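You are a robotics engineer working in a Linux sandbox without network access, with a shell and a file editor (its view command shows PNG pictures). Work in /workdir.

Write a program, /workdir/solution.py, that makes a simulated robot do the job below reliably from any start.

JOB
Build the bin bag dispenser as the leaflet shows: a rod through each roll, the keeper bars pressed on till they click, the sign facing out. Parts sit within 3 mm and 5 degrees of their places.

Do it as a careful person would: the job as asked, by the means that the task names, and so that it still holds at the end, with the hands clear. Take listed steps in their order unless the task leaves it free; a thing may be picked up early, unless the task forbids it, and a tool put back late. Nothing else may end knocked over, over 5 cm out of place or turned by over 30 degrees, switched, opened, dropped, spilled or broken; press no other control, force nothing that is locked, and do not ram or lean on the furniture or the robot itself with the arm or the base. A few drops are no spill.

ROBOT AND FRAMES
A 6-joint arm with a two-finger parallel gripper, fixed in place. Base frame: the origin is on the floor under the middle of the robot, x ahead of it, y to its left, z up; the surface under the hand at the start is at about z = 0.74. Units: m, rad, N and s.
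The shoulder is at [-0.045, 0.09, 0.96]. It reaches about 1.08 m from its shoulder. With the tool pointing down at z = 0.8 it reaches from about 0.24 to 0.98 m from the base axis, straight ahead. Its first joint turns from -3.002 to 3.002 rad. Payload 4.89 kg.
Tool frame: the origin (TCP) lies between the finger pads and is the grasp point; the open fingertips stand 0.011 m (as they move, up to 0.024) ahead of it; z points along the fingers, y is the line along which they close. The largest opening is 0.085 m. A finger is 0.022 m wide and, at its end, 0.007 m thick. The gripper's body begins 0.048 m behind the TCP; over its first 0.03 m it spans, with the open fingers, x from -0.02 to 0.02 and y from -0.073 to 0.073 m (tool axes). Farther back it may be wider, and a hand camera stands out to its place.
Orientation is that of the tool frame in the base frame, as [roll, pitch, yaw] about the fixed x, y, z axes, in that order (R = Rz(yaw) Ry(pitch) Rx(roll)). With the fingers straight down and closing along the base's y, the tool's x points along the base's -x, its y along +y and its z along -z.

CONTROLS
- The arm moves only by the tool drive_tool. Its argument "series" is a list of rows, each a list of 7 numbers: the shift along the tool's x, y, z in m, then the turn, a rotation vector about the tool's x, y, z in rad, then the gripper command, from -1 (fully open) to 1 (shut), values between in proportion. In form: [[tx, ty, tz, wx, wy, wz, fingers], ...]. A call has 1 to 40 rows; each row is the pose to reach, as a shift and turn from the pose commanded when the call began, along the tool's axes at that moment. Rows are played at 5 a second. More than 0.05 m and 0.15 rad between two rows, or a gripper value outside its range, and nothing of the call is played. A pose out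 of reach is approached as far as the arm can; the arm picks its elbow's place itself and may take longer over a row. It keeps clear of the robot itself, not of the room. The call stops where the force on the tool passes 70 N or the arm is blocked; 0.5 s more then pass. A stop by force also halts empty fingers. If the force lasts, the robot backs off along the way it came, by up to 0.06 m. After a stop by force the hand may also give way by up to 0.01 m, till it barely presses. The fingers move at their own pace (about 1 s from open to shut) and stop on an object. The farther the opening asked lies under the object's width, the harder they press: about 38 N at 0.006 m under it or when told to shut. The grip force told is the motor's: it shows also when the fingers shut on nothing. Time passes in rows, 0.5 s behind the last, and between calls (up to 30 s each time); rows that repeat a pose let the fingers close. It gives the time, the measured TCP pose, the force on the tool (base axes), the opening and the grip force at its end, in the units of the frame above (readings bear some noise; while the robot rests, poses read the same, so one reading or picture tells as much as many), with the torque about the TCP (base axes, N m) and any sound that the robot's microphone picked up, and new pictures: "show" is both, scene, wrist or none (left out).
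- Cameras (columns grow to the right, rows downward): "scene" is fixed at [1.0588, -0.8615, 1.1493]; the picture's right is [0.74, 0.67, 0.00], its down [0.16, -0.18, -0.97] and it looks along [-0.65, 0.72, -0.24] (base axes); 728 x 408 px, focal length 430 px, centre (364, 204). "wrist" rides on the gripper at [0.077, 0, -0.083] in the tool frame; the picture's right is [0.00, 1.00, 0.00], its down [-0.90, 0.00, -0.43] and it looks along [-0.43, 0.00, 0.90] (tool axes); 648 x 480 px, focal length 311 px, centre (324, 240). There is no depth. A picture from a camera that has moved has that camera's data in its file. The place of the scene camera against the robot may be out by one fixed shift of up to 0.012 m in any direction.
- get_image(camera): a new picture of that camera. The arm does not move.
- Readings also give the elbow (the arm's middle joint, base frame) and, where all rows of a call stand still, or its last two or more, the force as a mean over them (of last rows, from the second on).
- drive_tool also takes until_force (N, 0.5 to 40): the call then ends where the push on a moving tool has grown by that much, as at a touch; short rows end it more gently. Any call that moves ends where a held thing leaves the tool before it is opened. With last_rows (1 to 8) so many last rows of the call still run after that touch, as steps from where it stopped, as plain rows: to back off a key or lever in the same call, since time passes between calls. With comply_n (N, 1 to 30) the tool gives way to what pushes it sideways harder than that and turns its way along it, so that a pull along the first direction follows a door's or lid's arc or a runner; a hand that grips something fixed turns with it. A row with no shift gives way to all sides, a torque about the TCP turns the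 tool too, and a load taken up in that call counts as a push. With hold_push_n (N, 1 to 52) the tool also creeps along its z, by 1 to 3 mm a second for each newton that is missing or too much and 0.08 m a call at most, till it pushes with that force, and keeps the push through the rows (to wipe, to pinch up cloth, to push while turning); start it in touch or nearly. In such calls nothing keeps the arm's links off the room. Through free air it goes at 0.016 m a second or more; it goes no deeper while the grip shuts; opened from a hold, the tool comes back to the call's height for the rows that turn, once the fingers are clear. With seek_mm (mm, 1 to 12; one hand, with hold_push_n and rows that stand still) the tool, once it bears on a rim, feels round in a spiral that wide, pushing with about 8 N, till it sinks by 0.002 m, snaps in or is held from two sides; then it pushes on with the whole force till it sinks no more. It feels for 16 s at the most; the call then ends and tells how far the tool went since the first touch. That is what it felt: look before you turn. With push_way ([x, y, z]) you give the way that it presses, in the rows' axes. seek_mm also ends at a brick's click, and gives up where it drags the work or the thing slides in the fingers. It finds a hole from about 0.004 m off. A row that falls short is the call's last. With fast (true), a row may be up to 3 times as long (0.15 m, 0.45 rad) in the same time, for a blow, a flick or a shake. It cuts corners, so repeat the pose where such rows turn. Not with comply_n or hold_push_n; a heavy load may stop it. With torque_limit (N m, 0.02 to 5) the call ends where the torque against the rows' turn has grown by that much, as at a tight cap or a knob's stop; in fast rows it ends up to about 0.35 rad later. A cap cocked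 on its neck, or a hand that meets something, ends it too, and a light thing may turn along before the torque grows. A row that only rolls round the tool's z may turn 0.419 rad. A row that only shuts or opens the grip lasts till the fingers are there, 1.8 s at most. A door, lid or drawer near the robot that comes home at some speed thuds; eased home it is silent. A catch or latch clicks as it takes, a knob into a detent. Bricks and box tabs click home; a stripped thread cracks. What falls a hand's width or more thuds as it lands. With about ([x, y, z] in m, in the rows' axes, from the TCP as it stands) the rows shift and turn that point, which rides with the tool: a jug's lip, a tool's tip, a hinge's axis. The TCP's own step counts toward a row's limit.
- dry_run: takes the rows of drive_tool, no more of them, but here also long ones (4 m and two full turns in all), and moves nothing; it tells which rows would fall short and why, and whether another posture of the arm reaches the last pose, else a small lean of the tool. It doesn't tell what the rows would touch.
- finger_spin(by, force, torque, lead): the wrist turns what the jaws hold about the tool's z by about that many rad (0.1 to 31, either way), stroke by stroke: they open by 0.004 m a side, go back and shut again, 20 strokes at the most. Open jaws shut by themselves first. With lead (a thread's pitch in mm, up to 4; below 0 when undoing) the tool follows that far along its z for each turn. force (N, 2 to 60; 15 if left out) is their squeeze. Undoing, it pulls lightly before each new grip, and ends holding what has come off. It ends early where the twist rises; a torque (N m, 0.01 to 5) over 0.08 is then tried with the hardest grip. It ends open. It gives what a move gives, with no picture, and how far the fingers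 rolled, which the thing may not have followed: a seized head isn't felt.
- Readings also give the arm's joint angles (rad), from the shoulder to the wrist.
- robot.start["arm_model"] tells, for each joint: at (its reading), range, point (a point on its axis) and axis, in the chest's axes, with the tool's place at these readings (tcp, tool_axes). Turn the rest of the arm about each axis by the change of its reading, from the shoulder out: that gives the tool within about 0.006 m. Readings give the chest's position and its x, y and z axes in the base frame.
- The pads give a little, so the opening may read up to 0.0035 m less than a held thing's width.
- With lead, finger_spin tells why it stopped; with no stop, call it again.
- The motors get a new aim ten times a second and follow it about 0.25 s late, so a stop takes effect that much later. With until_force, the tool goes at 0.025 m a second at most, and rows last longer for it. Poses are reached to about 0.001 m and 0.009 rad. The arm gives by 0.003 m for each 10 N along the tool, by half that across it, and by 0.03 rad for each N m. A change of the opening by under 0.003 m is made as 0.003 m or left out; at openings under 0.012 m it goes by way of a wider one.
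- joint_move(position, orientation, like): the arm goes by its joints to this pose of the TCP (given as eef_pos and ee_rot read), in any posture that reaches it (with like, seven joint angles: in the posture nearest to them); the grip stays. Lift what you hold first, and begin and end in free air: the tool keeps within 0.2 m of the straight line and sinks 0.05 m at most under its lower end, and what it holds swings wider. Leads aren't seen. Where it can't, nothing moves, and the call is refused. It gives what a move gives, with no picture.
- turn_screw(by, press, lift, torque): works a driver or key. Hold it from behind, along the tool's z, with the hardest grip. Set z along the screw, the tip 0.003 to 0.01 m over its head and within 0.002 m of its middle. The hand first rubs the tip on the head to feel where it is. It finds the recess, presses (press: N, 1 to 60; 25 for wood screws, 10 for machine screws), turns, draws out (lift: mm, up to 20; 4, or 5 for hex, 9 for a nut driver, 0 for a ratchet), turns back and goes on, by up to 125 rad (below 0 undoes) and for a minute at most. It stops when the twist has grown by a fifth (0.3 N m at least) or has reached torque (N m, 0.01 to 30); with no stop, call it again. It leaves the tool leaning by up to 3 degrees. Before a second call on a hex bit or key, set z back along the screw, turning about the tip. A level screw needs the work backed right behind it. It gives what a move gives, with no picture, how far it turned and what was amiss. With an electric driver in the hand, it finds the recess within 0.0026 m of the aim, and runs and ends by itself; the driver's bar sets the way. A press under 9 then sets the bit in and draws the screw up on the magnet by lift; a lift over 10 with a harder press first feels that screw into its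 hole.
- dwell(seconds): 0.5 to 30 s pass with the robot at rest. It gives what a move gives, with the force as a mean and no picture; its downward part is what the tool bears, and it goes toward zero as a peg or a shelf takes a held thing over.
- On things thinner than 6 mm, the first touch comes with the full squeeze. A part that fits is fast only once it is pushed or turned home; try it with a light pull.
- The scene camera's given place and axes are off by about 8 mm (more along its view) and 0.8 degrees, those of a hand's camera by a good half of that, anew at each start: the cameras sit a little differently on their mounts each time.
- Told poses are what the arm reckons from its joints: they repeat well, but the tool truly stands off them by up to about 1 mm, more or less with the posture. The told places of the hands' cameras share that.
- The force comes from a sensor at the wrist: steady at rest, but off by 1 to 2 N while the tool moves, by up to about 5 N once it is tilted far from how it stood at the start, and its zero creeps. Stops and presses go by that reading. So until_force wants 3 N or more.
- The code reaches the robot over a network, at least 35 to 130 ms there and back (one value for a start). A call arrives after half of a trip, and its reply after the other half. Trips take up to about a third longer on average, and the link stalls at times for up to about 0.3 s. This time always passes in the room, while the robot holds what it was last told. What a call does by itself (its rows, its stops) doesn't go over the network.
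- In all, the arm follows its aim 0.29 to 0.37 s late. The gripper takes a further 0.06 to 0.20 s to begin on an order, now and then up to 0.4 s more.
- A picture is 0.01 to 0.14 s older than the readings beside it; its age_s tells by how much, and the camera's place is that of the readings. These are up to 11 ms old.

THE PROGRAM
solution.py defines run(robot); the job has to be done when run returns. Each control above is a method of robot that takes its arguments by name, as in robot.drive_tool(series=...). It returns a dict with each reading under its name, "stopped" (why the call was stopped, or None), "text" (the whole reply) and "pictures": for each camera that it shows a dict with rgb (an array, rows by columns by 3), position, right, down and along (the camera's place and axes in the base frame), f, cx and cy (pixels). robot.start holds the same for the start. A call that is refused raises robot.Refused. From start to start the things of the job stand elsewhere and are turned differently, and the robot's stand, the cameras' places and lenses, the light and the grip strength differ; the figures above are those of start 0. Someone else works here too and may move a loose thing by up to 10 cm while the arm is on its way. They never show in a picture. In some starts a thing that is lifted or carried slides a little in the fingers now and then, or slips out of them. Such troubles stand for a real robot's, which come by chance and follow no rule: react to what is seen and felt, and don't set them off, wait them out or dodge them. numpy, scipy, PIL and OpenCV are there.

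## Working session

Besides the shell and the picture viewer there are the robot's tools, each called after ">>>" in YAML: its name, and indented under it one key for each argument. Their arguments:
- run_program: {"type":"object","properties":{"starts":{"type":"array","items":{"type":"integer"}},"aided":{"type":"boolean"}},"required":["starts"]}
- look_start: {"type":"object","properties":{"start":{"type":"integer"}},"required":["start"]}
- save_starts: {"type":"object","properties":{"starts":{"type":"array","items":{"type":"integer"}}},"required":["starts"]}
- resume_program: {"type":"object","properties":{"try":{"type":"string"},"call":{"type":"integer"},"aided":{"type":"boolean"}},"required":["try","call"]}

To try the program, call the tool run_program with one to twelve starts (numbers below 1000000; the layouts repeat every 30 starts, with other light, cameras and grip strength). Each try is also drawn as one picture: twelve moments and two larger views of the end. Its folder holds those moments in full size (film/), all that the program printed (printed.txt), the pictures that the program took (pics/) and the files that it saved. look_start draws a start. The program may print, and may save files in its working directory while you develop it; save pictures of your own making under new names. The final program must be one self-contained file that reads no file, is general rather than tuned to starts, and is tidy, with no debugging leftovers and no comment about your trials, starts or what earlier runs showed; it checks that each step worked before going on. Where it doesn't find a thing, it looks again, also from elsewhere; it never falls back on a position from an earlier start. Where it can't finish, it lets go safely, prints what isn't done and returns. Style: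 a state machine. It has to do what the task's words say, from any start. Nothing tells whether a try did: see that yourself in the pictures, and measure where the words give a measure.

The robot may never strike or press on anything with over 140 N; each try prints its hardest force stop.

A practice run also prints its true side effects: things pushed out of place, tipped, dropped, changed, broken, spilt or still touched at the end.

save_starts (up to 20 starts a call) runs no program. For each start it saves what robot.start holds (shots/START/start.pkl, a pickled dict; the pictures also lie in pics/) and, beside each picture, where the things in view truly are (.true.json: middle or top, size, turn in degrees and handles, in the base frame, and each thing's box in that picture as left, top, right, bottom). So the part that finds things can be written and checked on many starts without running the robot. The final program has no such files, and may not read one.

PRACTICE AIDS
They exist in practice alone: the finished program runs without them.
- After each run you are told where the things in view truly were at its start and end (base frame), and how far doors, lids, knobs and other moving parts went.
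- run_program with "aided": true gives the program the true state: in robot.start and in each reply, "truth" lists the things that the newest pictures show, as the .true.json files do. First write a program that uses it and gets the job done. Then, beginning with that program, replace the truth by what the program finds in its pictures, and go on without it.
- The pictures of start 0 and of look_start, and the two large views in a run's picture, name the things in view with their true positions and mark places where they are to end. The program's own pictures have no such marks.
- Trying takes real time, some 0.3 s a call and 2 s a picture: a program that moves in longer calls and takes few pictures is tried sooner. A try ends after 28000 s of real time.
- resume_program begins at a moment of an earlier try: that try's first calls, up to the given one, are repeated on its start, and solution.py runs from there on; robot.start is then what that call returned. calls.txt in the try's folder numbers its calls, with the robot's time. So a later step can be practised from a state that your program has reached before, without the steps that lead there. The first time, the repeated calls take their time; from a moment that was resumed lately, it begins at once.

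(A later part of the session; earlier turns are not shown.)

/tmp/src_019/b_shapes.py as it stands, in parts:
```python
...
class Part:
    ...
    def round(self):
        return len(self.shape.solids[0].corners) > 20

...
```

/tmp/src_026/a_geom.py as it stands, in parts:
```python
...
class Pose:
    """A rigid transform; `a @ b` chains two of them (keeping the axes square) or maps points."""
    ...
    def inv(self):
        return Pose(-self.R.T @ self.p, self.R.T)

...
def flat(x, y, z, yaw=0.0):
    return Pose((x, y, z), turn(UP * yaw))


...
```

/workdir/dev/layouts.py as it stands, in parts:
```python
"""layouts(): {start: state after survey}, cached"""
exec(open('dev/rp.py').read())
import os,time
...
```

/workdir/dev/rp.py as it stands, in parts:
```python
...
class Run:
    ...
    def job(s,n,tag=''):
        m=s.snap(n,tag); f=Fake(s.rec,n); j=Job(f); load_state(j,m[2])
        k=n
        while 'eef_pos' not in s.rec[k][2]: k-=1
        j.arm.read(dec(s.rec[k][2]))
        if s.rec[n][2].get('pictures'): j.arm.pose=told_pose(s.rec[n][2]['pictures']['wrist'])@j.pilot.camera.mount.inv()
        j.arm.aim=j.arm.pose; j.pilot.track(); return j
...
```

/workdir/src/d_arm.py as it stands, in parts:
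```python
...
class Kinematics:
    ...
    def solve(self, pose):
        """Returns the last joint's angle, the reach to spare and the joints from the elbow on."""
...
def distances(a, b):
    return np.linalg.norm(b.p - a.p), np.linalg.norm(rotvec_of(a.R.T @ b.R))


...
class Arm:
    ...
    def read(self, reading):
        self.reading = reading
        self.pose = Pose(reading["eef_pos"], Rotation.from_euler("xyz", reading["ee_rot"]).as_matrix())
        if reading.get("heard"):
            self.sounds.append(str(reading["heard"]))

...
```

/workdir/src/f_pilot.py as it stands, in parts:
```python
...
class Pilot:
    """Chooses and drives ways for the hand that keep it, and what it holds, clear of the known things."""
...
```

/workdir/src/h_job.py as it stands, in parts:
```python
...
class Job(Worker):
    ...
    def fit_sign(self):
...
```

>>> run_program:
  starts: [22,23,24,25,27,28,20,7]
  aided: true

```text
start 22: the program ran to its end; ended at 976 s after 463 calls; force stops 0; side effects: none; picture: runs/028_start22/film.png
truly, at the start (base frame, m): dispenser base middle [0.443, 0.33, 0.752], turned -50.0 degrees; side plate middle [0.527, 0.182, 0.779], turned -48.0 degrees; side plate middle [0.557, 0.149, 0.779], turned -48.0 degrees; rod middle [0.256, 0.502, 0.76], turned -50.0 degrees; black bag roll middle [0.205, 0.636, 0.822], turned -65.0 degrees; rod middle [0.282, 0.471, 0.76], turned -50.0 degrees; green bag roll middle [0.341, 0.79, 0.822], turned 119.0 degrees; rod middle [0.308, 0.441, 0.76], turned -50.0 degrees; blue bag roll middle [0.08, 0.567, 0.822], turned 80.0 degrees; colour sign middle [0.587, 0.116, 0.764], turned -138.0 degrees; keeper bar middle [0.636, 0.069, 0.748], turned -56.0 degrees; keeper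 bar middle [0.725, 0.013, 0.748], turned 164.0 degrees; plate rack middle [0.557, 0.149, 0.75], turned -48.0 degrees
truly, at the end (base frame, m): dispenser base middle [0.443, 0.33, 0.752], turned -50.0 degrees; side plate middle [0.511, 0.263, 0.781], turned -50.0 degrees; side plate middle [0.39, 0.409, 0.781], turned -50.0 degrees; rod middle [0.395, 0.29, 0.796], turned -140.0 degrees; black bag roll middle [0.395, 0.29, 0.792], turned 40.0 degrees; rod middle [0.505, 0.384, 0.796], turned -140.0 degrees; green bag roll middle [0.451, 0.337, 0.791], turned 40.0 degrees; rod middle [0.45, 0.338, 0.796], turned -140.0 degrees; blue bag roll middle [0.504, 0.383, 0.792], turned 40.0 degrees; colour sign middle [0.356, 0.256, 0.766], turned -50.0 degrees; keeper bar middle [0.39, 0.409, 0.815], turned -50.0 degrees; keeper bar middle [0.511, 0.263, 0.815], turned -50.0 degrees; plate rack middle [0.558, 0.148, 0.75], turned -48.0 degrees; dispenser leaflet middle [0.562, 0.581, 0.873], turned -48.0 degrees; rod rest middle [0.283, 0.47, 0.751], turned 40.0 degrees
The dispenser is built.

start 23: the program ran to its end; ended at 877 s after 432 calls; force stops 0; side effects: none; picture: runs/028_start23/film.png
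truly, at the start (base frame, m): dispenser base middle [0.611, 0.414, 0.752], turned -47.0 degrees; side plate middle [0.689, 0.265, 0.779], turned -38.0 degrees; side plate middle [0.724, 0.237, 0.779], turned -38.0 degrees; rod middle [0.372, 0.549, 0.76], turned -36.0 degrees; black bag roll middle [0.269, 0.59, 0.822], turned -135.0 degrees; rod middle [0.404, 0.526, 0.76], turned -36.0 degrees; green bag roll middle [0.369, 0.702, 0.822], turned -28.0 degrees; rod middle [0.437, 0.502, 0.76], turned -36.0 degrees; blue bag roll middle [0.243, 0.717, 0.822], turned -43.0 degrees; colour sign middle [0.759, 0.209, 0.764], turned -128.0 degrees; keeper bar middle [0.81, 0.18, 0.748], turned -45.0 degrees; keeper bar middle [0.95, 0.159, 0.748], turned 0.0 degrees; plate rack middle [0.724, 0.237, 0.75], turned -38.0 degrees
truly, at the end (base frame, m): dispenser base middle [0.611, 0.414, 0.752], turned -47.0 degrees; side plate middle [0.684, 0.352, 0.781], turned -47.0 degrees; side plate middle [0.553, 0.49, 0.781], turned -47.0 degrees; rod middle [0.566, 0.372, 0.796], turned 43.0 degrees; black bag roll middle [0.565, 0.372, 0.792], turned -137.0 degrees; rod middle [0.669, 0.471, 0.796], turned 43.0 degrees; green bag roll middle [0.618, 0.422, 0.792], turned 43.0 degrees; rod middle [0.618, 0.422, 0.796], turned 43.0 degrees; blue bag roll middle [0.671, 0.47, 0.792], turned -137.0 degrees; colour sign middle [0.528, 0.336, 0.766], turned -47.0 degrees; keeper bar middle [0.553, 0.49, 0.815], turned -47.0 degrees; keeper bar middle [0.684, 0.352, 0.815], turned -46.0 degrees; plate rack middle [0.723, 0.239, 0.75], turned -39.0 degrees; dispenser leaflet middle [0.757, 0.622, 0.873], turned -47.0 degrees
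The dispenser is built.

start 24: the program ran to its end; ended at 1045 s after 460 calls; force stops 0; side effects: none; picture: runs/028_start24/film.png
truly, at the start (base frame, m): dispenser base middle [0.512, 0.417, 0.752], turned 51.0 degrees; side plate middle [0.617, 0.257, 0.779], turned -43.0 degrees; side plate middle [0.65, 0.227, 0.779], turned -43.0 degrees; rod middle [0.324, 0.602, 0.76], turned -43.0 degrees; black bag roll middle [0.293, 0.672, 0.822], turned -38.0 degrees; rod middle [0.353, 0.574, 0.76], turned -43.0 degrees; green bag roll middle [0.208, 0.595, 0.822], turned 132.0 degrees; rod middle [0.382, 0.547, 0.76], turned -43.0 degrees; blue bag roll middle [0.408, 0.764, 0.822], turned 83.0 degrees; colour sign middle [0.683, 0.196, 0.764], turned -133.0 degrees; keeper bar middle [0.726, 0.165, 0.748], turned -49.0 degrees; keeper bar middle [0.788, 0.076, 0.748], turned -7.0 degrees; rod rest middle [0.354, 0.574, 0.751], turned 47.0 degrees
truly, at the end (base frame, m): dispenser base middle [0.512, 0.417, 0.752], turned 51.0 degrees; side plate middle [0.564, 0.497, 0.781], turned 51.0 degrees; side plate middle [0.445, 0.349, 0.781], turned 51.0 degrees; rod middle [0.561, 0.378, 0.796], turned -39.0 degrees; black bag roll middle [0.56, 0.379, 0.792], turned 141.0 degrees; rod middle [0.448, 0.468, 0.796], turned 141.0 degrees; green bag roll middle [0.505, 0.423, 0.792], turned -39.0 degrees; rod middle [0.505, 0.424, 0.796], turned -39.0 degrees; blue bag roll middle [0.448, 0.469, 0.792], turned 142.0 degrees; colour sign middle [0.601, 0.346, 0.766], turned 51.0 degrees; keeper bar middle [0.564, 0.497, 0.815], turned 51.0 degrees; keeper bar middle [0.445, 0.35, 0.816], turned -129.0 degrees; dispenser leaflet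 middle [0.67, 0.641, 0.873], turned -46.0 degrees; rod rest middle [0.354, 0.574, 0.751], turned 47.0 degrees; plate rack middle [0.651, 0.225, 0.75], turned -43.0 degrees
Setback while trying to stand a side plate in its channel: the part has slipped out of the fingers.
The dispenser is built.

start 25: the program ran to its end; ended at 976 s after 428 calls; force stops 0; side effects: none; picture: runs/028_start25/film.png
truly, at the start (base frame, m): dispenser base middle [0.551, 0.457, 0.752], turned 138.0 degrees; side plate middle [0.618, 0.289, 0.779], turned -50.0 degrees; side plate middle [0.647, 0.254, 0.779], turned -50.0 degrees; rod middle [0.361, 0.622, 0.76], turned -42.0 degrees; black bag roll middle [0.184, 0.642, 0.822], turned -142.0 degrees; rod middle [0.391, 0.595, 0.76], turned -42.0 degrees; green bag roll middle [0.286, 0.77, 0.822], turned -151.0 degrees; rod middle [0.42, 0.569, 0.76], turned -42.0 degrees; blue bag roll middle [0.437, 0.797, 0.822], turned 50.0 degrees; colour sign middle [0.675, 0.219, 0.764], turned -140.0 degrees; keeper bar middle [0.751, 0.215, 0.748], turned -41.0 degrees; keeper bar middle [0.796, 0.114, 0.748], turned -16.0 degrees; rod rest middle [0.392, 0.594, 0.751], turned 48.0 degrees
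truly, at the end (base frame, m): dispenser base middle [0.551, 0.457, 0.752], turned 138.0 degrees; side plate middle [0.474, 0.514, 0.781], turned -43.0 degrees; side plate middle [0.615, 0.386, 0.781], turned 138.0 degrees; rod middle [0.592, 0.503, 0.796], turned -132.0 degrees; black bag roll middle [0.592, 0.502, 0.792], turned 47.0 degrees; rod middle [0.495, 0.397, 0.796], turned 48.0 degrees; green bag roll middle [0.544, 0.449, 0.792], turned -132.0 degrees; rod middle [0.545, 0.449, 0.796], turned 48.0 degrees; blue bag roll middle [0.494, 0.396, 0.792], turned 48.0 degrees; colour sign middle [0.628, 0.541, 0.766], turned 138.0 degrees; keeper bar middle [0.615, 0.386, 0.815], turned 137.0 degrees; keeper bar middle [0.474, 0.514, 0.815], turned 137.0 degrees; rod rest middle [0.392, 0.594, 0.751], turned 48.0 degrees; dispenser leaflet middle [0.766, 0.615, 0.873], turned -41.0 degrees; plate rack middle [0.647, 0.254, 0.75], turned -50.0 degrees
The dispenser is built.

start 27: the program ran to its end; ended at 937 s after 431 calls; force stops 0; side effects: none; picture: runs/028_start27/film.png
truly, at the start (base frame, m): dispenser base middle [0.452, 0.39, 0.752], turned 133.0 degrees; side plate middle [0.571, 0.259, 0.779], turned -62.0 degrees; side plate middle [0.592, 0.219, 0.779], turned -62.0 degrees; rod middle [0.253, 0.566, 0.76], turned -39.0 degrees; black bag roll middle [0.254, 0.695, 0.822], turned -103.0 degrees; rod middle [0.284, 0.541, 0.76], turned -39.0 degrees; green bag roll middle [0.127, 0.604, 0.822], turned 93.0 degrees; rod middle [0.315, 0.515, 0.76], turned -39.0 degrees; blue bag roll middle [0.249, 0.309, 0.822], turned 96.0 degrees; colour sign middle [0.613, 0.18, 0.764], turned -152.0 degrees; keeper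 bar middle [0.738, 0.139, 0.748], turned -48.0 degrees; keeper bar middle [0.605, 0.063, 0.748], turned -45.0 degrees; plate rack middle [0.592, 0.219, 0.75], turned -62.0 degrees; rod rest middle [0.285, 0.54, 0.751], turned 51.0 degrees; dispenser leaflet middle [0.625, 0.569, 0.873], turned -45.0 degrees
truly, at the end (base frame, m): dispenser base middle [0.452, 0.39, 0.752], turned 133.0 degrees; side plate middle [0.381, 0.453, 0.781], turned -47.0 degrees; side plate middle [0.51, 0.314, 0.781], turned -47.0 degrees; rod middle [0.447, 0.383, 0.796], turned -137.0 degrees; black bag roll middle [0.499, 0.433, 0.792], turned -137.0 degrees; rod middle [0.393, 0.335, 0.796], turned 43.0 degrees; green bag roll middle [0.446, 0.383, 0.792], turned -137.0 degrees; rod middle [0.499, 0.432, 0.796], turned -137.0 degrees; blue bag roll middle [0.392, 0.335, 0.792], turned 43.0 degrees; colour sign middle [0.536, 0.467, 0.766], turned 133.0 degrees; keeper bar middle [0.381, 0.453, 0.815], turned 133.0 degrees; keeper bar middle [0.51, 0.314, 0.815], turned 133.0 degrees; dispenser leaflet middle [0.625, 0.569, 0.873], turned -45.0 degrees; rod rest middle [0.285, 0.54, 0.751], turned 51.0 degrees; plate rack middle [0.592, 0.22, 0.75], turned -62.0 degrees
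Setback while trying to thread a rod into the roll: there is no room to thread the rod.
The dispenser is built.

start 28: the program ran to its end; ended at 905 s after 415 calls; force stops 0; side effects: none; picture: runs/028_start28/film.png
truly, at the start (base frame, m): dispenser base middle [0.572, 0.463, 0.752], turned -51.0 degrees; side plate middle [0.653, 0.29, 0.779], turned -41.0 degrees; side plate middle [0.687, 0.26, 0.779], turned -41.0 degrees; rod middle [0.336, 0.582, 0.76], turned -37.0 degrees; black bag roll middle [0.459, 0.699, 0.822], turned 146.0 degrees; rod middle [0.368, 0.558, 0.76], turned -37.0 degrees; green bag roll middle [0.51, 0.829, 0.822], turned 131.0 degrees; rod middle [0.4, 0.534, 0.76], turned -37.0 degrees; blue bag roll middle [0.166, 0.644, 0.822], turned 64.0 degrees; colour sign middle [0.721, 0.231, 0.764], turned -131.0 degrees; keeper bar middle [0.766, 0.195, 0.748], turned -48.0 degrees; keeper bar middle [0.789, 0.119, 0.748], turned -48.0 degrees; plate rack middle [0.687, 0.26, 0.75], turned -41.0 degrees
truly, at the end (base frame, m): dispenser base middle [0.572, 0.463, 0.752], turned -51.0 degrees; side plate middle [0.639, 0.395, 0.781], turned -51.0 degrees; side plate middle [0.52, 0.543, 0.781], turned -51.0 degrees; rod middle [0.523, 0.424, 0.796], turned -141.0 degrees; black bag roll middle [0.525, 0.423, 0.792], turned 39.0 degrees; rod middle [0.635, 0.513, 0.796], turned 39.0 degrees; green bag roll middle [0.578, 0.468, 0.792], turned 39.0 degrees; rod middle [0.58, 0.468, 0.796], turned 39.0 degrees; blue bag roll middle [0.635, 0.513, 0.792], turned 39.0 degrees; colour sign middle [0.483, 0.392, 0.766], turned -51.0 degrees; keeper bar middle [0.639, 0.395, 0.815], turned -51.0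 degrees; keeper bar middle [0.52, 0.543, 0.815], turned 129.0 degrees; dispenser leaflet middle [0.762, 0.636, 0.873], turned -44.0 degrees; plate rack middle [0.687, 0.26, 0.75], turned -42.0 degrees; rod rest middle [0.369, 0.557, 0.751], turned 54.0 degrees
The dispenser is built.

start 20: the program ran to its end; ended at 1306 s after 499 calls; force stops 0; side effects: none; picture: runs/028_start20/film.png
truly, at the start (base frame, m): dispenser base middle [0.403, 0.398, 0.752], turned -48.0 degrees; side plate middle [0.469, 0.208, 0.779], turned -55.0 degrees; side plate middle [0.495, 0.172, 0.779], turned -55.0 degrees; rod middle [0.191, 0.553, 0.76], turned -31.0 degrees; black bag roll middle [0.388, 0.725, 0.822], turned 33.0 degrees; rod middle [0.225, 0.532, 0.76], turned -31.0 degrees; green bag roll middle [0.269, 0.801, 0.822], turned 70.0 degrees; rod middle [0.259, 0.512, 0.76], turned -31.0 degrees; blue bag roll middle [0.06, 0.592, 0.822], turned 54.0 degrees; colour sign middle [0.521, 0.135, 0.764], turned -145.0 degrees; keeper bar middle [0.625, 0.144, 0.748], turned -51.0 degrees; keeper bar middle [0.733, 0.15, 0.748], turned -56.0 degrees; plate rack middle [0.495, 0.172, 0.75], turned -55.0 degrees
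truly, at the end (base frame, m): dispenser base middle [0.403, 0.398, 0.752], turned -48.0 degrees; side plate middle [0.474, 0.334, 0.781], turned -48.0 degrees; side plate middle [0.348, 0.476, 0.781], turned -48.0 degrees; black bag roll middle [0.356, 0.356, 0.792], turned 41.0 degrees; rod middle [0.466, 0.452, 0.796], turned 42.0 degrees; green bag roll middle [0.411, 0.404, 0.792], turned 42.0 degrees; rod middle [0.411, 0.404, 0.796], turned -139.0 degrees; blue bag roll middle [0.465, 0.453, 0.792], turned -138.0 degrees; colour sign middle [0.318, 0.323, 0.766], turned -48.0 degrees; keeper bar middle [0.348, 0.476, 0.815], turned 132.0 degrees; keeper bar middle [0.474, 0.334, 0.815], turned 132.0 degrees; plate rack middle [0.493, 0.174, 0.75], turned -55.0 degrees; dispenser leaflet middle [0.624, 0.57, 0.873], turned -43.0 degrees; rod rest middle [0.226, 0.532, 0.751], turned 59.0 degrees
Setback while trying to stand a side plate in its channel: the part has slipped out of the fingers.
Setback while trying to press a keeper bar on: the arm was held up on its way.
Setback while trying to stand the sign in its slot: a move was refused (row 14 steps farther than a row can; nothing moved).
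Setback while trying to stand the sign in its slot: a move was refused (row 4 steps farther than a row can; nothing moved).
Setback while trying to stand the sign in its slot: a move was refused (row 9 steps farther than a row can; nothing moved).
Setback while trying to stand the sign in its slot: a move was refused (row 10 steps farther than a row can; nothing moved).
Setback while trying to stand the sign in its slot: a move was refused (row 29 steps farther than a row can; nothing moved).
Setback while trying to stand the sign in its slot: a move was refused (row 6 steps farther than a row can; nothing moved).
Not done: sign.

start 7: the program ran to its end; ended at 948 s after 418 calls; force stops 0; side effects: none; picture: runs/028_start7/film.png
truly, at the start (base frame, m): dispenser base middle [0.382, 0.447, 0.752], turned 138.0 degrees; side plate middle [0.522, 0.36, 0.779], turned -42.0 degrees; side plate middle [0.556, 0.33, 0.779], turned -42.0 degrees; rod middle [0.225, 0.653, 0.76], turned -50.0 degrees; black bag roll middle [0.325, 0.819, 0.822], turned -144.0 degrees; rod middle [0.251, 0.622, 0.76], turned -50.0 degrees; green bag roll middle [0.115, 0.776, 0.822], turned 66.0 degrees; rod middle [0.276, 0.591, 0.76], turned -50.0 degrees; blue bag roll middle [0.049, 0.659, 0.822], turned 164.0 degrees; colour sign middle [0.589, 0.3, 0.764], turned -132.0 degrees; keeper bar middle [0.614, 0.173, 0.748], turned -40.0 degrees; keeper bar middle [0.703, 0.134, 0.748], turned -21.0 degrees; plate rack middle [0.556, 0.33, 0.75], turned -42.0 degrees; rod rest middle [0.252, 0.621, 0.751], turned 40.0 degrees; dispenser leaflet middle [0.627, 0.611, 0.873], turned -42.0 degrees
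truly, at the end (base frame, m): dispenser base middle [0.382, 0.447, 0.752], turned 138.0 degrees; side plate middle [0.305, 0.503, 0.781], turned -42.0 degrees; side plate middle [0.445, 0.375, 0.781], turned -42.0 degrees; rod middle [0.424, 0.493, 0.796], turned -132.0 degrees; black bag roll middle [0.424, 0.494, 0.792], turned 48.0 degrees; rod middle [0.327, 0.386, 0.796], turned 48.0 degrees; green bag roll middle [0.374, 0.439, 0.792], turned -132.0 degrees; rod middle [0.375, 0.44, 0.796], turned -132.0 degrees; blue bag roll middle [0.328, 0.386, 0.792], turned 48.0 degrees; colour sign middle [0.458, 0.531, 0.766], turned 138.0 degrees; keeper bar middle [0.445, 0.375, 0.815], turned 138.0 degrees; keeper bar middle [0.305, 0.503, 0.815], turned -43.0 degrees; rod rest middle [0.252, 0.621, 0.751], turned 40.0 degrees; dispenser leaflet middle [0.627, 0.611, 0.873], turned -42.0 degrees; plate rack middle [0.556, 0.33, 0.75], turned -42.0 degrees
The dispenser is built.
```

```bash
cd /workdir; grep VERDICT runs/028_*/log.txt | cut -c11-230; dev/lg 28_20 | grep -B7 -A3 'held up' | cut -c1-190; dev/lg 28_20 | grep -A30 '== SIGN' | sed -n 1,48p | cut -c1-150;  dev/lg 28_27 | grep -B4 -A8 '!!' | cut -c1-150
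```

```text
tart20/log.txt:VERDICT 8 side 0.1, rod 0.5(-0.3), black 1.1(-0.2), green 0.9(0.9), blue 1.1(0.6), colour 1.3, keeper 1.3, keeper 0.1
tart22/log.txt:VERDICT 11 side 1.0, side 0.5, rod 0.5(-0.2), black 0.5(-0.2), rod 1.5(-1.5), green 1.2(-0.2), rod 1.7(-1.6), blue 1.8(-1.4), colour 0.8, keeper 0.5, keeper 1.0
tart23/log.txt:VERDICT 11 side 1.1, side 0.6, rod 0.4(0.0), black 0.7(-0.7), rod 2.2(-2.1), green 1.2(-1.1), rod 1.2(-1.1), blue 0.1(-0.0), colour 0.5, keeper 0.6, keeper 1.1
tart24/log.txt:VERDICT 11 side 0.1, side 0.7, rod 0.8(0.5), black 1.0(0.7), rod 0.7(-0.6), green 0.8(0.3), rod 1.0(1.0), blue 0.5(0.1), colour 0.8, keeper 0.1, keeper 1.3
tart25/log.txt:VERDICT 11 side 0.9, side 0.1, rod 0.5(0.3), black 1.2(-0.4), rod 1.5(1.5), green 0.6(-0.2), rod 0.9(-0.9), blue 2.1(1.5), colour 1.0, keeper 0.1, keeper 0.9
tart27/log.txt:VERDICT 11 side 1.2, side 0.6, rod 2.3(-1.7), black 1.8(-0.6), rod 1.3(0.0), green 1.3(-1.0), rod 1.7(-1.3), blue 0.9(0.7), colour 1.0, keeper 1.2, keeper 0.6
tart28/log.txt:VERDICT 11 side 0.7, side 0.1, rod 0.8(-0.5), black 1.5(1.5), rod 1.8(0.8), green 2.2(-0.1), rod 1.3(1.1), blue 1.8(0.8), colour 0.8, keeper 0.7, keeper 0.1
tart7/log.txt:VERDICT 11 side 0.3, side 1.4, rod 0.5(-0.4), black 1.1(0.2), rod 0.1(0.1), green 1.4(0.6), rod 0.5(0.5), blue 0.9(-0.7), colour 0.8, keeper 1.4, keeper 0.3
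  seen#367 black roll True 64/40/78 err [-1.0, 0.2, -0.1] tilt 90
== KEEPER 367 t 826.3 cpu 177
  seen#369 base True 66/61/88 err [0.8, 0.9, 0.4] tilt 0
  seen#371 keeper bar True 100/100/89 err [-0.3, -0.1, 0.6] tilt 0
  one#373 keeper bar True [1.0, 1.0, 0.94] err [-0.4, -0.1, 0.6] tilt 0
    .375 t=840.2 8r 7 [0.7037, 0.1301, 0.7703] F[0.4, -0.6, -0.9] o=0.0319
    .378 t=843.7 4r  [0.7036, 0.1299, 0.8036] F[0.3, -0.1, -1.7] o=0.0 STOP stopped in row 1: the held thing left the tool; the commande
!! the arm was held up on its way
  find#389 keeper bar True 85/100/76 [0.732 0.148 0.749]
  fallen#389 keeper bar True table [0.732 0.148 0.749] [0. 0. 1.] err [0.2, -0.7, 0.6] tilt 0
== KEEPER 389 t 868.2 cpu 183
== SIGN 433 t 969.2 cpu 193
  seen#435 plate rack True 100/100/98 err [1.0, 0.4, 0.4] tilt 0
  seen#435 sign True 100/92/99 err [0.2, -0.0, 0.4] tilt 0
  blue 0.18
  one#437 plate rack True [0.53, 0.81, 0.96] err [1.5, 1.0, 0.4] tilt 0
    .439 t=982.3 8r 7 [0.5192, 0.1374, 0.7945] F[0.4, -0.3, -1.3] o=0.0199
  load#443 sign 100/0/97 [-0.3, 0.2, 30.0] pitch -0.0 slope -0.0 err [0.5, 1.0, 0.5] tilt 1
  load#445 sign 100/50/95 [-0.3, 0.3, 30.0] pitch -0.0 slope 0.0 err [1.0, 0.4, 0.6] tilt 0
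  one#445 base True [0.5, 0.59, 0.87] err [-0.4, 1.6, 0.4] tilt 0
  load#447 sign 100/0/96 [-0.3, 0.4, 30.0] pitch -0.0 slope -0.2 err [1.1, 0.0, 5.0] tilt 0
  one#447 base True [0.57, 0.57, 0.85] err [1.9, 2.2, 0.4] tilt 0
    .449 t=999.8 15r 4 [0.3219, 0.3224, 0.819] F[-0.3, 0.0, -1.7] o=0.004 TOUCH 7
    .451 t=1003.0 14r 4 [0.3229, 0.3225, 0.8189] F[-0.1, 0.0, -1.5] o=0.004 TOUCH 6
    .453 t=1007.5 15r 4 [0.3213, 0.3211, 0.8087] F[-0.8, -0.8, -1.3] o=0.004 TOUCH 12
    .455 t=1012.1 20r 3.5 [0.3147, 0.3282, 0.8114] F[0.1, -1.3, -2.7] o=0.004 TOUCH 15
    .456 t=1014.2 7r 8 [0.3187, 0.3233, 0.8025] F[0.0, -2.6, -2.0] o=0.004
  hook True [ 1.7 -0.4 33.7]
    .457 t=1015.6 7r 12 [0.319, 0.3239, 0.8012] F[-0.1, -1.5, -0.8] o=0.0044 TOUCH 4
  load#458 sign 86/50/88 [1.7, -0.0, 33.7] pitch -0.0 slope -0.2 err [2.4, -1.6, 1.6] tilt 3
== SIGN 461 t 1020.0 cpu 197
!! a move was refused (row 14 steps farther than a row can; nothing moved)
== SIGN 467 t 1075.1 cpu 200
!! a move was refused (row 4 steps farther than a row can; nothing moved)
== SIGN 471 t 1113.5 cpu 203
!! a move was refused (row 9 steps farther than a row can; nothing moved)
== SIGN 476 t 1161.1 cpu 207
!! a move was refused (row 10 steps farther than a row can; nothing moved)
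== SIGN 481 t 1208.4 cpu 211
!! a move was refused (row 29 steps farther than a row can; nothing moved)
== SIGN 486 t 1255.5 cpu 214
!! a move was refused (row 6 steps farther than a row can; nothing moved)
== SIGN 491 t 1303.4 cpu 218
VERDICT 8 side 0.1, rod 0.5(-0.3), black 1.1(-0.2), green 0.9(0.9), blue 1.1(0.6), colour 1.3, keeper 1.3, keeper 0.1
    .105 t=223.4 8r 7 [0.2673, 0.5192, 0.774] F[0.7, -0.8, -2.3] o=0.0221
  load#109 rod 52/33/93 [-23.3, 0.2, 21.9] pitch 29.8 slope -4.7 err [-0.6, 2.8, 4.0] tilt 90
  seen#111 plate rack True 82/100/86 err [0.3, -0.2, 0.7] tilt 0
  seen#111 blue roll True 100/100/94 err [0.1, -0.2, 0.5] tilt 90
!! there is no room to thread the rod
== THREAD 112 t 235.6 cpu 77
  seen#114 plate rack True 100/100/83 err [-0.1, -0.4, 0.7] tilt 0
  seen#114 blue roll True 100/100/95 err [-0.4, -0.7, 0.5] tilt 90
  load#117 rod 95/63/99 [-22.2, -0.0, 26.4] pitch 25.2 slope 0.1 err [0.9, 3.4, -0.3] tilt 90
  load#119 rod 96/63/99 [-22.2, -0.0, 26.3] pitch 25.2 slope 0.0 err [0.8, 3.3, -0.5] tilt 90
    .121 t=258.1 8r 6 [0.735, 0.3192, 0.7973] F[0.4, -0.5, -0.5] o=0.0117
  pushed False
    .123 t=260.7 9r 6 [0.704, 0.3025, 0.7966] F[0.8, -0.4, -0.2] o=0.0117
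```

```bash
cd /workdir; cat > /tmp/t3.py <<'EOF'
exec(open('dev/rp.py').read())
def track(r):
    R=Run(r); last={}; F=None; tags=[(m[0],m[1]) for m in R.models if m[1].startswith('==')]; out={}
    for n,(name,kw,l) in enumerate(R.rec):
        ts=l.get('truth')
        if not ts: continue
        b=[t for t in ts if t['name']=='dispenser base']
        if b: F=flat(*b[0]['centre'][:2],0,math.radians(b[0]['yaw']))@Pose((0,0.01,0))
        for t in ts if F else ():
            q=F.inv()@np.array(t['centre'])
            if ('rod'==t['name'] or 'roll' in t['name']) and abs(q[0])<0.1 and abs(q[1])<0.1 and .79<q[2]<0.7965:
                k=t['name'][-3:]+str(round(q[1]/.072)); v=round(q[0]*1000,1)
                if last.get(k)!=v: out.setdefault(k,[]).append('%s%d:%.1f'%([g for m,g in tags if m<=n][-1][3],n,v))
                last[k]=v
    print(r)
    for k,v in out.items(): print('  ',k,*v)
for r in sys.argv[1:]: track(r)
EOF
python /tmp/t3.py 28_23 28_22 28_27 28_25; cat > /tmp/t2.py <<'EOF'
exec(open('dev/rp.py').read())
R=Run('28_20'); j=R.job(461,'=='); b=j.bench; p=j.pilot
r0=Pilot.route
def route(p,goal,opening):
    r=r0(p,goal,opening)
    if r:
        d=np.array([distances(a,b) for a,b in zip([p.arm.aim]+r,r)]); k=(d/(0.04,0.14)).max(1).argmax(); print(len(r),k,d[k],[np.round(p.kinematics.solve(q)[:2],3).tolist() for q in r[k-2:k+2]],r[k-1].p,r[k].p)
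    return r
Pilot.route=route
try: j.fit_sign()
except (Setback,Stop) as e: print(repr(e))
EOF
python /tmp/t2.py
```

```text
28_23
   rod1 H145:-2.1
   oll1 H145:-2.1 H146:-2.9 H147:-2.2 T170:-2.1 T171:-0.8 K376:-0.0
   oll0 H247:-1.8 H249:-2.5 K376:-1.1
   rod0 H247:-1.1
   rod-1 H338:0.0
   oll-1 H338:-0.7 H339:0.0 H340:-1.4 K376:-0.7
28_22
   rod1 H184:-1.5 T286:-0.9 T287:-1.5
   oll1 H184:-0.7 K428:-1.4
   oll0 H277:-0.9 H279:-1.0 T286:-0.2
   rod0 H277:-1.6 T286:-1.0 T287:-1.6
   rod-1 H369:-1.0 T378:-0.2
   oll-1 H369:-1.0 T378:-0.2
28_27
   rod1 H154:0.0
   oll1 H154:0.7
   rod0 H246:-1.0 K396:-1.7
   oll0 H247:-0.3 K396:-1.0
   oll-1 H337:-1.3 H339:-0.6
   rod-1 H337:-1.3 K375:-0.6 K396:-1.3
28_25
   rod1 H139:1.5
   oll1 H139:0.7 H141:1.5 T256:0.8 T257:1.5
   rod0 H230:-0.9
   oll0 H231:-0.9 H232:-1.6 T256:-0.2
   rod-1 H332:0.3
   oll-1 H333:-0.4 T347:-1.1 K392:-0.4
277 255 [0.07021526 0.11945094] [[-1.125, 0.014], [-1.122, 0.013], [-1.12, 0.001], [-1.118, 0.001]] [0.35616407 0.31043932 0.96296822] [0.30185772 0.26593266 0.96336848]
277 255 [0.07021526 0.11945094] [[-1.125, 0.014], [-1.122, 0.013], [-1.12, 0.001], [-1.118, 0.001]] [0.35616407 0.31043932 0.96296822] [0.30185772 0.26593266 0.96336848]
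Stop((461, 'drive_tool'))
```

```bash
cd /workdir; cat > /tmp/t5.py <<'EOF'
exec(open('dev/rp.py').read())
for r in sys.argv[1:]:
    R=Run(r); j=R.job(len(R.rec)-3); F=j.bench.front; tags=[(m[0],m[1][3:]) for m in R.models if m[1].startswith('==')]; here=None; out={}; held=False
    for n,(name,kw,l) in enumerate(R.rec):
        if name=='drive_tool' and held and len(kw['series'])>8:
            d=[(F.inv()@(here@np.array(row[:3])))[0] for row in kw['series']]; tag=[g for m,g in tags if m<n][-1]
            out.setdefault(tag,[]).extend(d)
        if 'eef_pos' in l and 'ee_rot' in l:
            here=Pose(l['eef_pos'],Rotation.from_euler('xyz',l['ee_rot']).as_matrix()); held=l['gripper_force']>10 and l['opening']>0.003
    print(r,' '.join('%s %.2f(%d%%)'%(k,min(v),100*np.mean(np.array(v)<0.05)) for k,v in out.items()))
EOF
python /tmp/t5.py 28_7 28_20 28_22 28_23 28_24 28_25 28_27 28_28 27_0 27_6 27_12 27_26 27_29; dev/lg 26_11 | grep -B3 -A1 'slipped' | cut -c1-150
```

```text
28_7 PLATE 0.13(0%) LAY 0.10(0%) THREAD -0.04(33%) HANG 0.10(0%) KEEPER 0.13(0%) SIGN 0.23(0%)
28_20 PLATE 0.09(0%) LAY 0.11(0%) THREAD 0.13(0%) HANG 0.11(0%) KEEPER 0.18(0%) SIGN 0.10(0%)
28_22 PLATE 0.11(0%) LAY 0.08(0%) THREAD 0.13(0%) HANG 0.13(0%) KEEPER 0.11(0%) SIGN 0.08(0%)
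28_23 PLATE 0.15(0%) LAY 0.11(0%) THREAD -0.10(52%) HANG 0.17(0%) KEEPER 0.17(0%) SIGN 0.12(0%)
28_24 PLATE 0.11(0%) LAY 0.12(0%) THREAD -0.08(47%) HANG 0.19(0%) KEEPER 0.11(0%) SIGN 0.17(0%)
28_25 PLATE 0.11(0%) LAY 0.06(0%) THREAD -0.14(60%) HANG 0.12(0%) KEEPER 0.15(0%) SIGN 0.14(0%)
28_27 PLATE 0.20(0%) LAY 0.06(0%) THREAD 0.01(11%) HANG 0.17(0%) KEEPER 0.09(0%) SIGN 0.22(0%)
28_28 PLATE 0.13(0%) LAY 0.04(2%) THREAD -0.12(58%) HANG 0.15(0%) KEEPER 0.14(0%) SIGN 0.11(0%)
27_0 PLATE 0.13(0%) LAY 0.11(0%) THREAD -0.06(50%) HANG 0.10(0%) KEEPER 0.13(0%) SIGN 0.16(0%)
27_6 PLATE 0.16(0%) LAY 0.06(0%) THREAD 0.13(0%) HANG 0.13(0%) KEEPER 0.16(0%) SIGN 0.07(0%)
27_12 PLATE 0.13(0%) LAY 0.06(0%) THREAD 0.10(0%) HANG 0.14(0%) KEEPER 0.18(0%) SIGN 0.10(0%)
27_26 PLATE 0.15(0%) LAY 0.06(0%) THREAD -0.06(38%) HANG 0.13(0%) KEEPER 0.11(0%) SIGN 0.08(0%)
27_29 PLATE 0.13(0%) LAY 0.10(0%) THREAD -0.08(45%) HANG 0.11(0%) KEEPER 0.09(0%) SIGN 0.06(0%)
    .52 t=118.5 8r 7 [0.6045, 0.2647, 0.8153] F[0.1, -0.6, 0.8] o=0.0216
  load#56 side plate 100/74/84 [-35.8, -0.2, 35.4] pitch -0.1 slope -0.1 err [0.7, 0.2, 0.4] tilt 0
    .57 t=126.6 19r  [0.4059, 0.4936, 1.0302] F[0.3, -0.7, 0.2] o=0.0 heard:thud STOP stopped in row 13: the held thing left the tool; the command
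!! the part has slipped out of the fingers
  fallen#66 side plate True heap [0.51  0.453 0.781] [ 0. -0.  1.] err [0.5, -0.2, 0.4] tilt 0
--
    .258 t=579.8 8r 7 [0.1657, 0.6013, 0.8763] F[-2.1, -0.8, -1.2] o=0.0704
  load#262 black roll 75/70/84 [-37.4, -0.0, 38.7] pitch 40.7 slope -89.6 err [0.8, -1.6, 1.1] tilt 0
    .263 t=589.9 28r  [0.1877, 0.5883, 1.0901] F[-2.3, -0.3, -1.6] o=0.0 heard:thud, thud STOP stopped in row 6: the held thing left the tool; the com
!! the part has slipped out of the fingers
  find#272 black roll False  [0.    0.    0.822]
```

```bash
cd /workdir; cat > /tmp/t6.py <<'EOF'
import glob,re
for f in sorted(glob.glob('runs/02*_start*/log.txt')):
    L=open(f).read().split('\n'); t0=None; state=''; prev=None; DROP=False
    for l in L:
        if l.startswith('=='): state=l.split()[1]
        m=re.match(r'\s+\.(\d+) t=([\d.]+) (\d+)r .*?\[(.*?)\] F.* o=([\d.]+)(.*)',l)
        if not m: continue
        t=float(m[2]); o=float(m[5]); p=eval(m[4])
        if prev and int(m[3])==1 and o<prev[1]-0.003 and o>0.002: t0=t; z0=p[2]; p0=p
        if 'left the tool' in l and t0: print(f[5:-8],state,'%.1fs'%(t-t0),'rise %.3f'%(p[2]-z0),'aside %.2f'%((p[0]-p0[0])**2+(p[1]-p0[1])**2)**.5); t0=None
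        prev=t,o
EOF
python /tmp/t6.py
```

```text
022_start13 LAY 7.4s rise 0.214 aside 0.07
022_start14 KEEPER 2.7s rise 0.060 aside 0.00
022_start8 HANG 1.5s rise 0.030 aside 0.00
024_start15 PLATE 2.6s rise 0.060 aside 0.00
025_start13 PLATE 1.4s rise 0.030 aside 0.00
025_start21 LAY 4.4s rise 0.174 aside 0.02
025_start21 SIGN 17.4s rise 0.109 aside 0.29
026_start11 PLATE 6.5s rise 0.215 aside 0.30
026_start11 LAY 7.9s rise 0.214 aside 0.03
027_start0 PLATE 1.5s rise 0.030 aside 0.00
027_start29 KEEPER 7.0s rise 0.164 aside 0.00
028_start20 PLATE 1.4s rise 0.030 aside 0.00
028_start20 KEEPER 2.0s rise 0.033 aside 0.00
028_start24 PLATE 1.4s rise 0.031 aside 0.00
```

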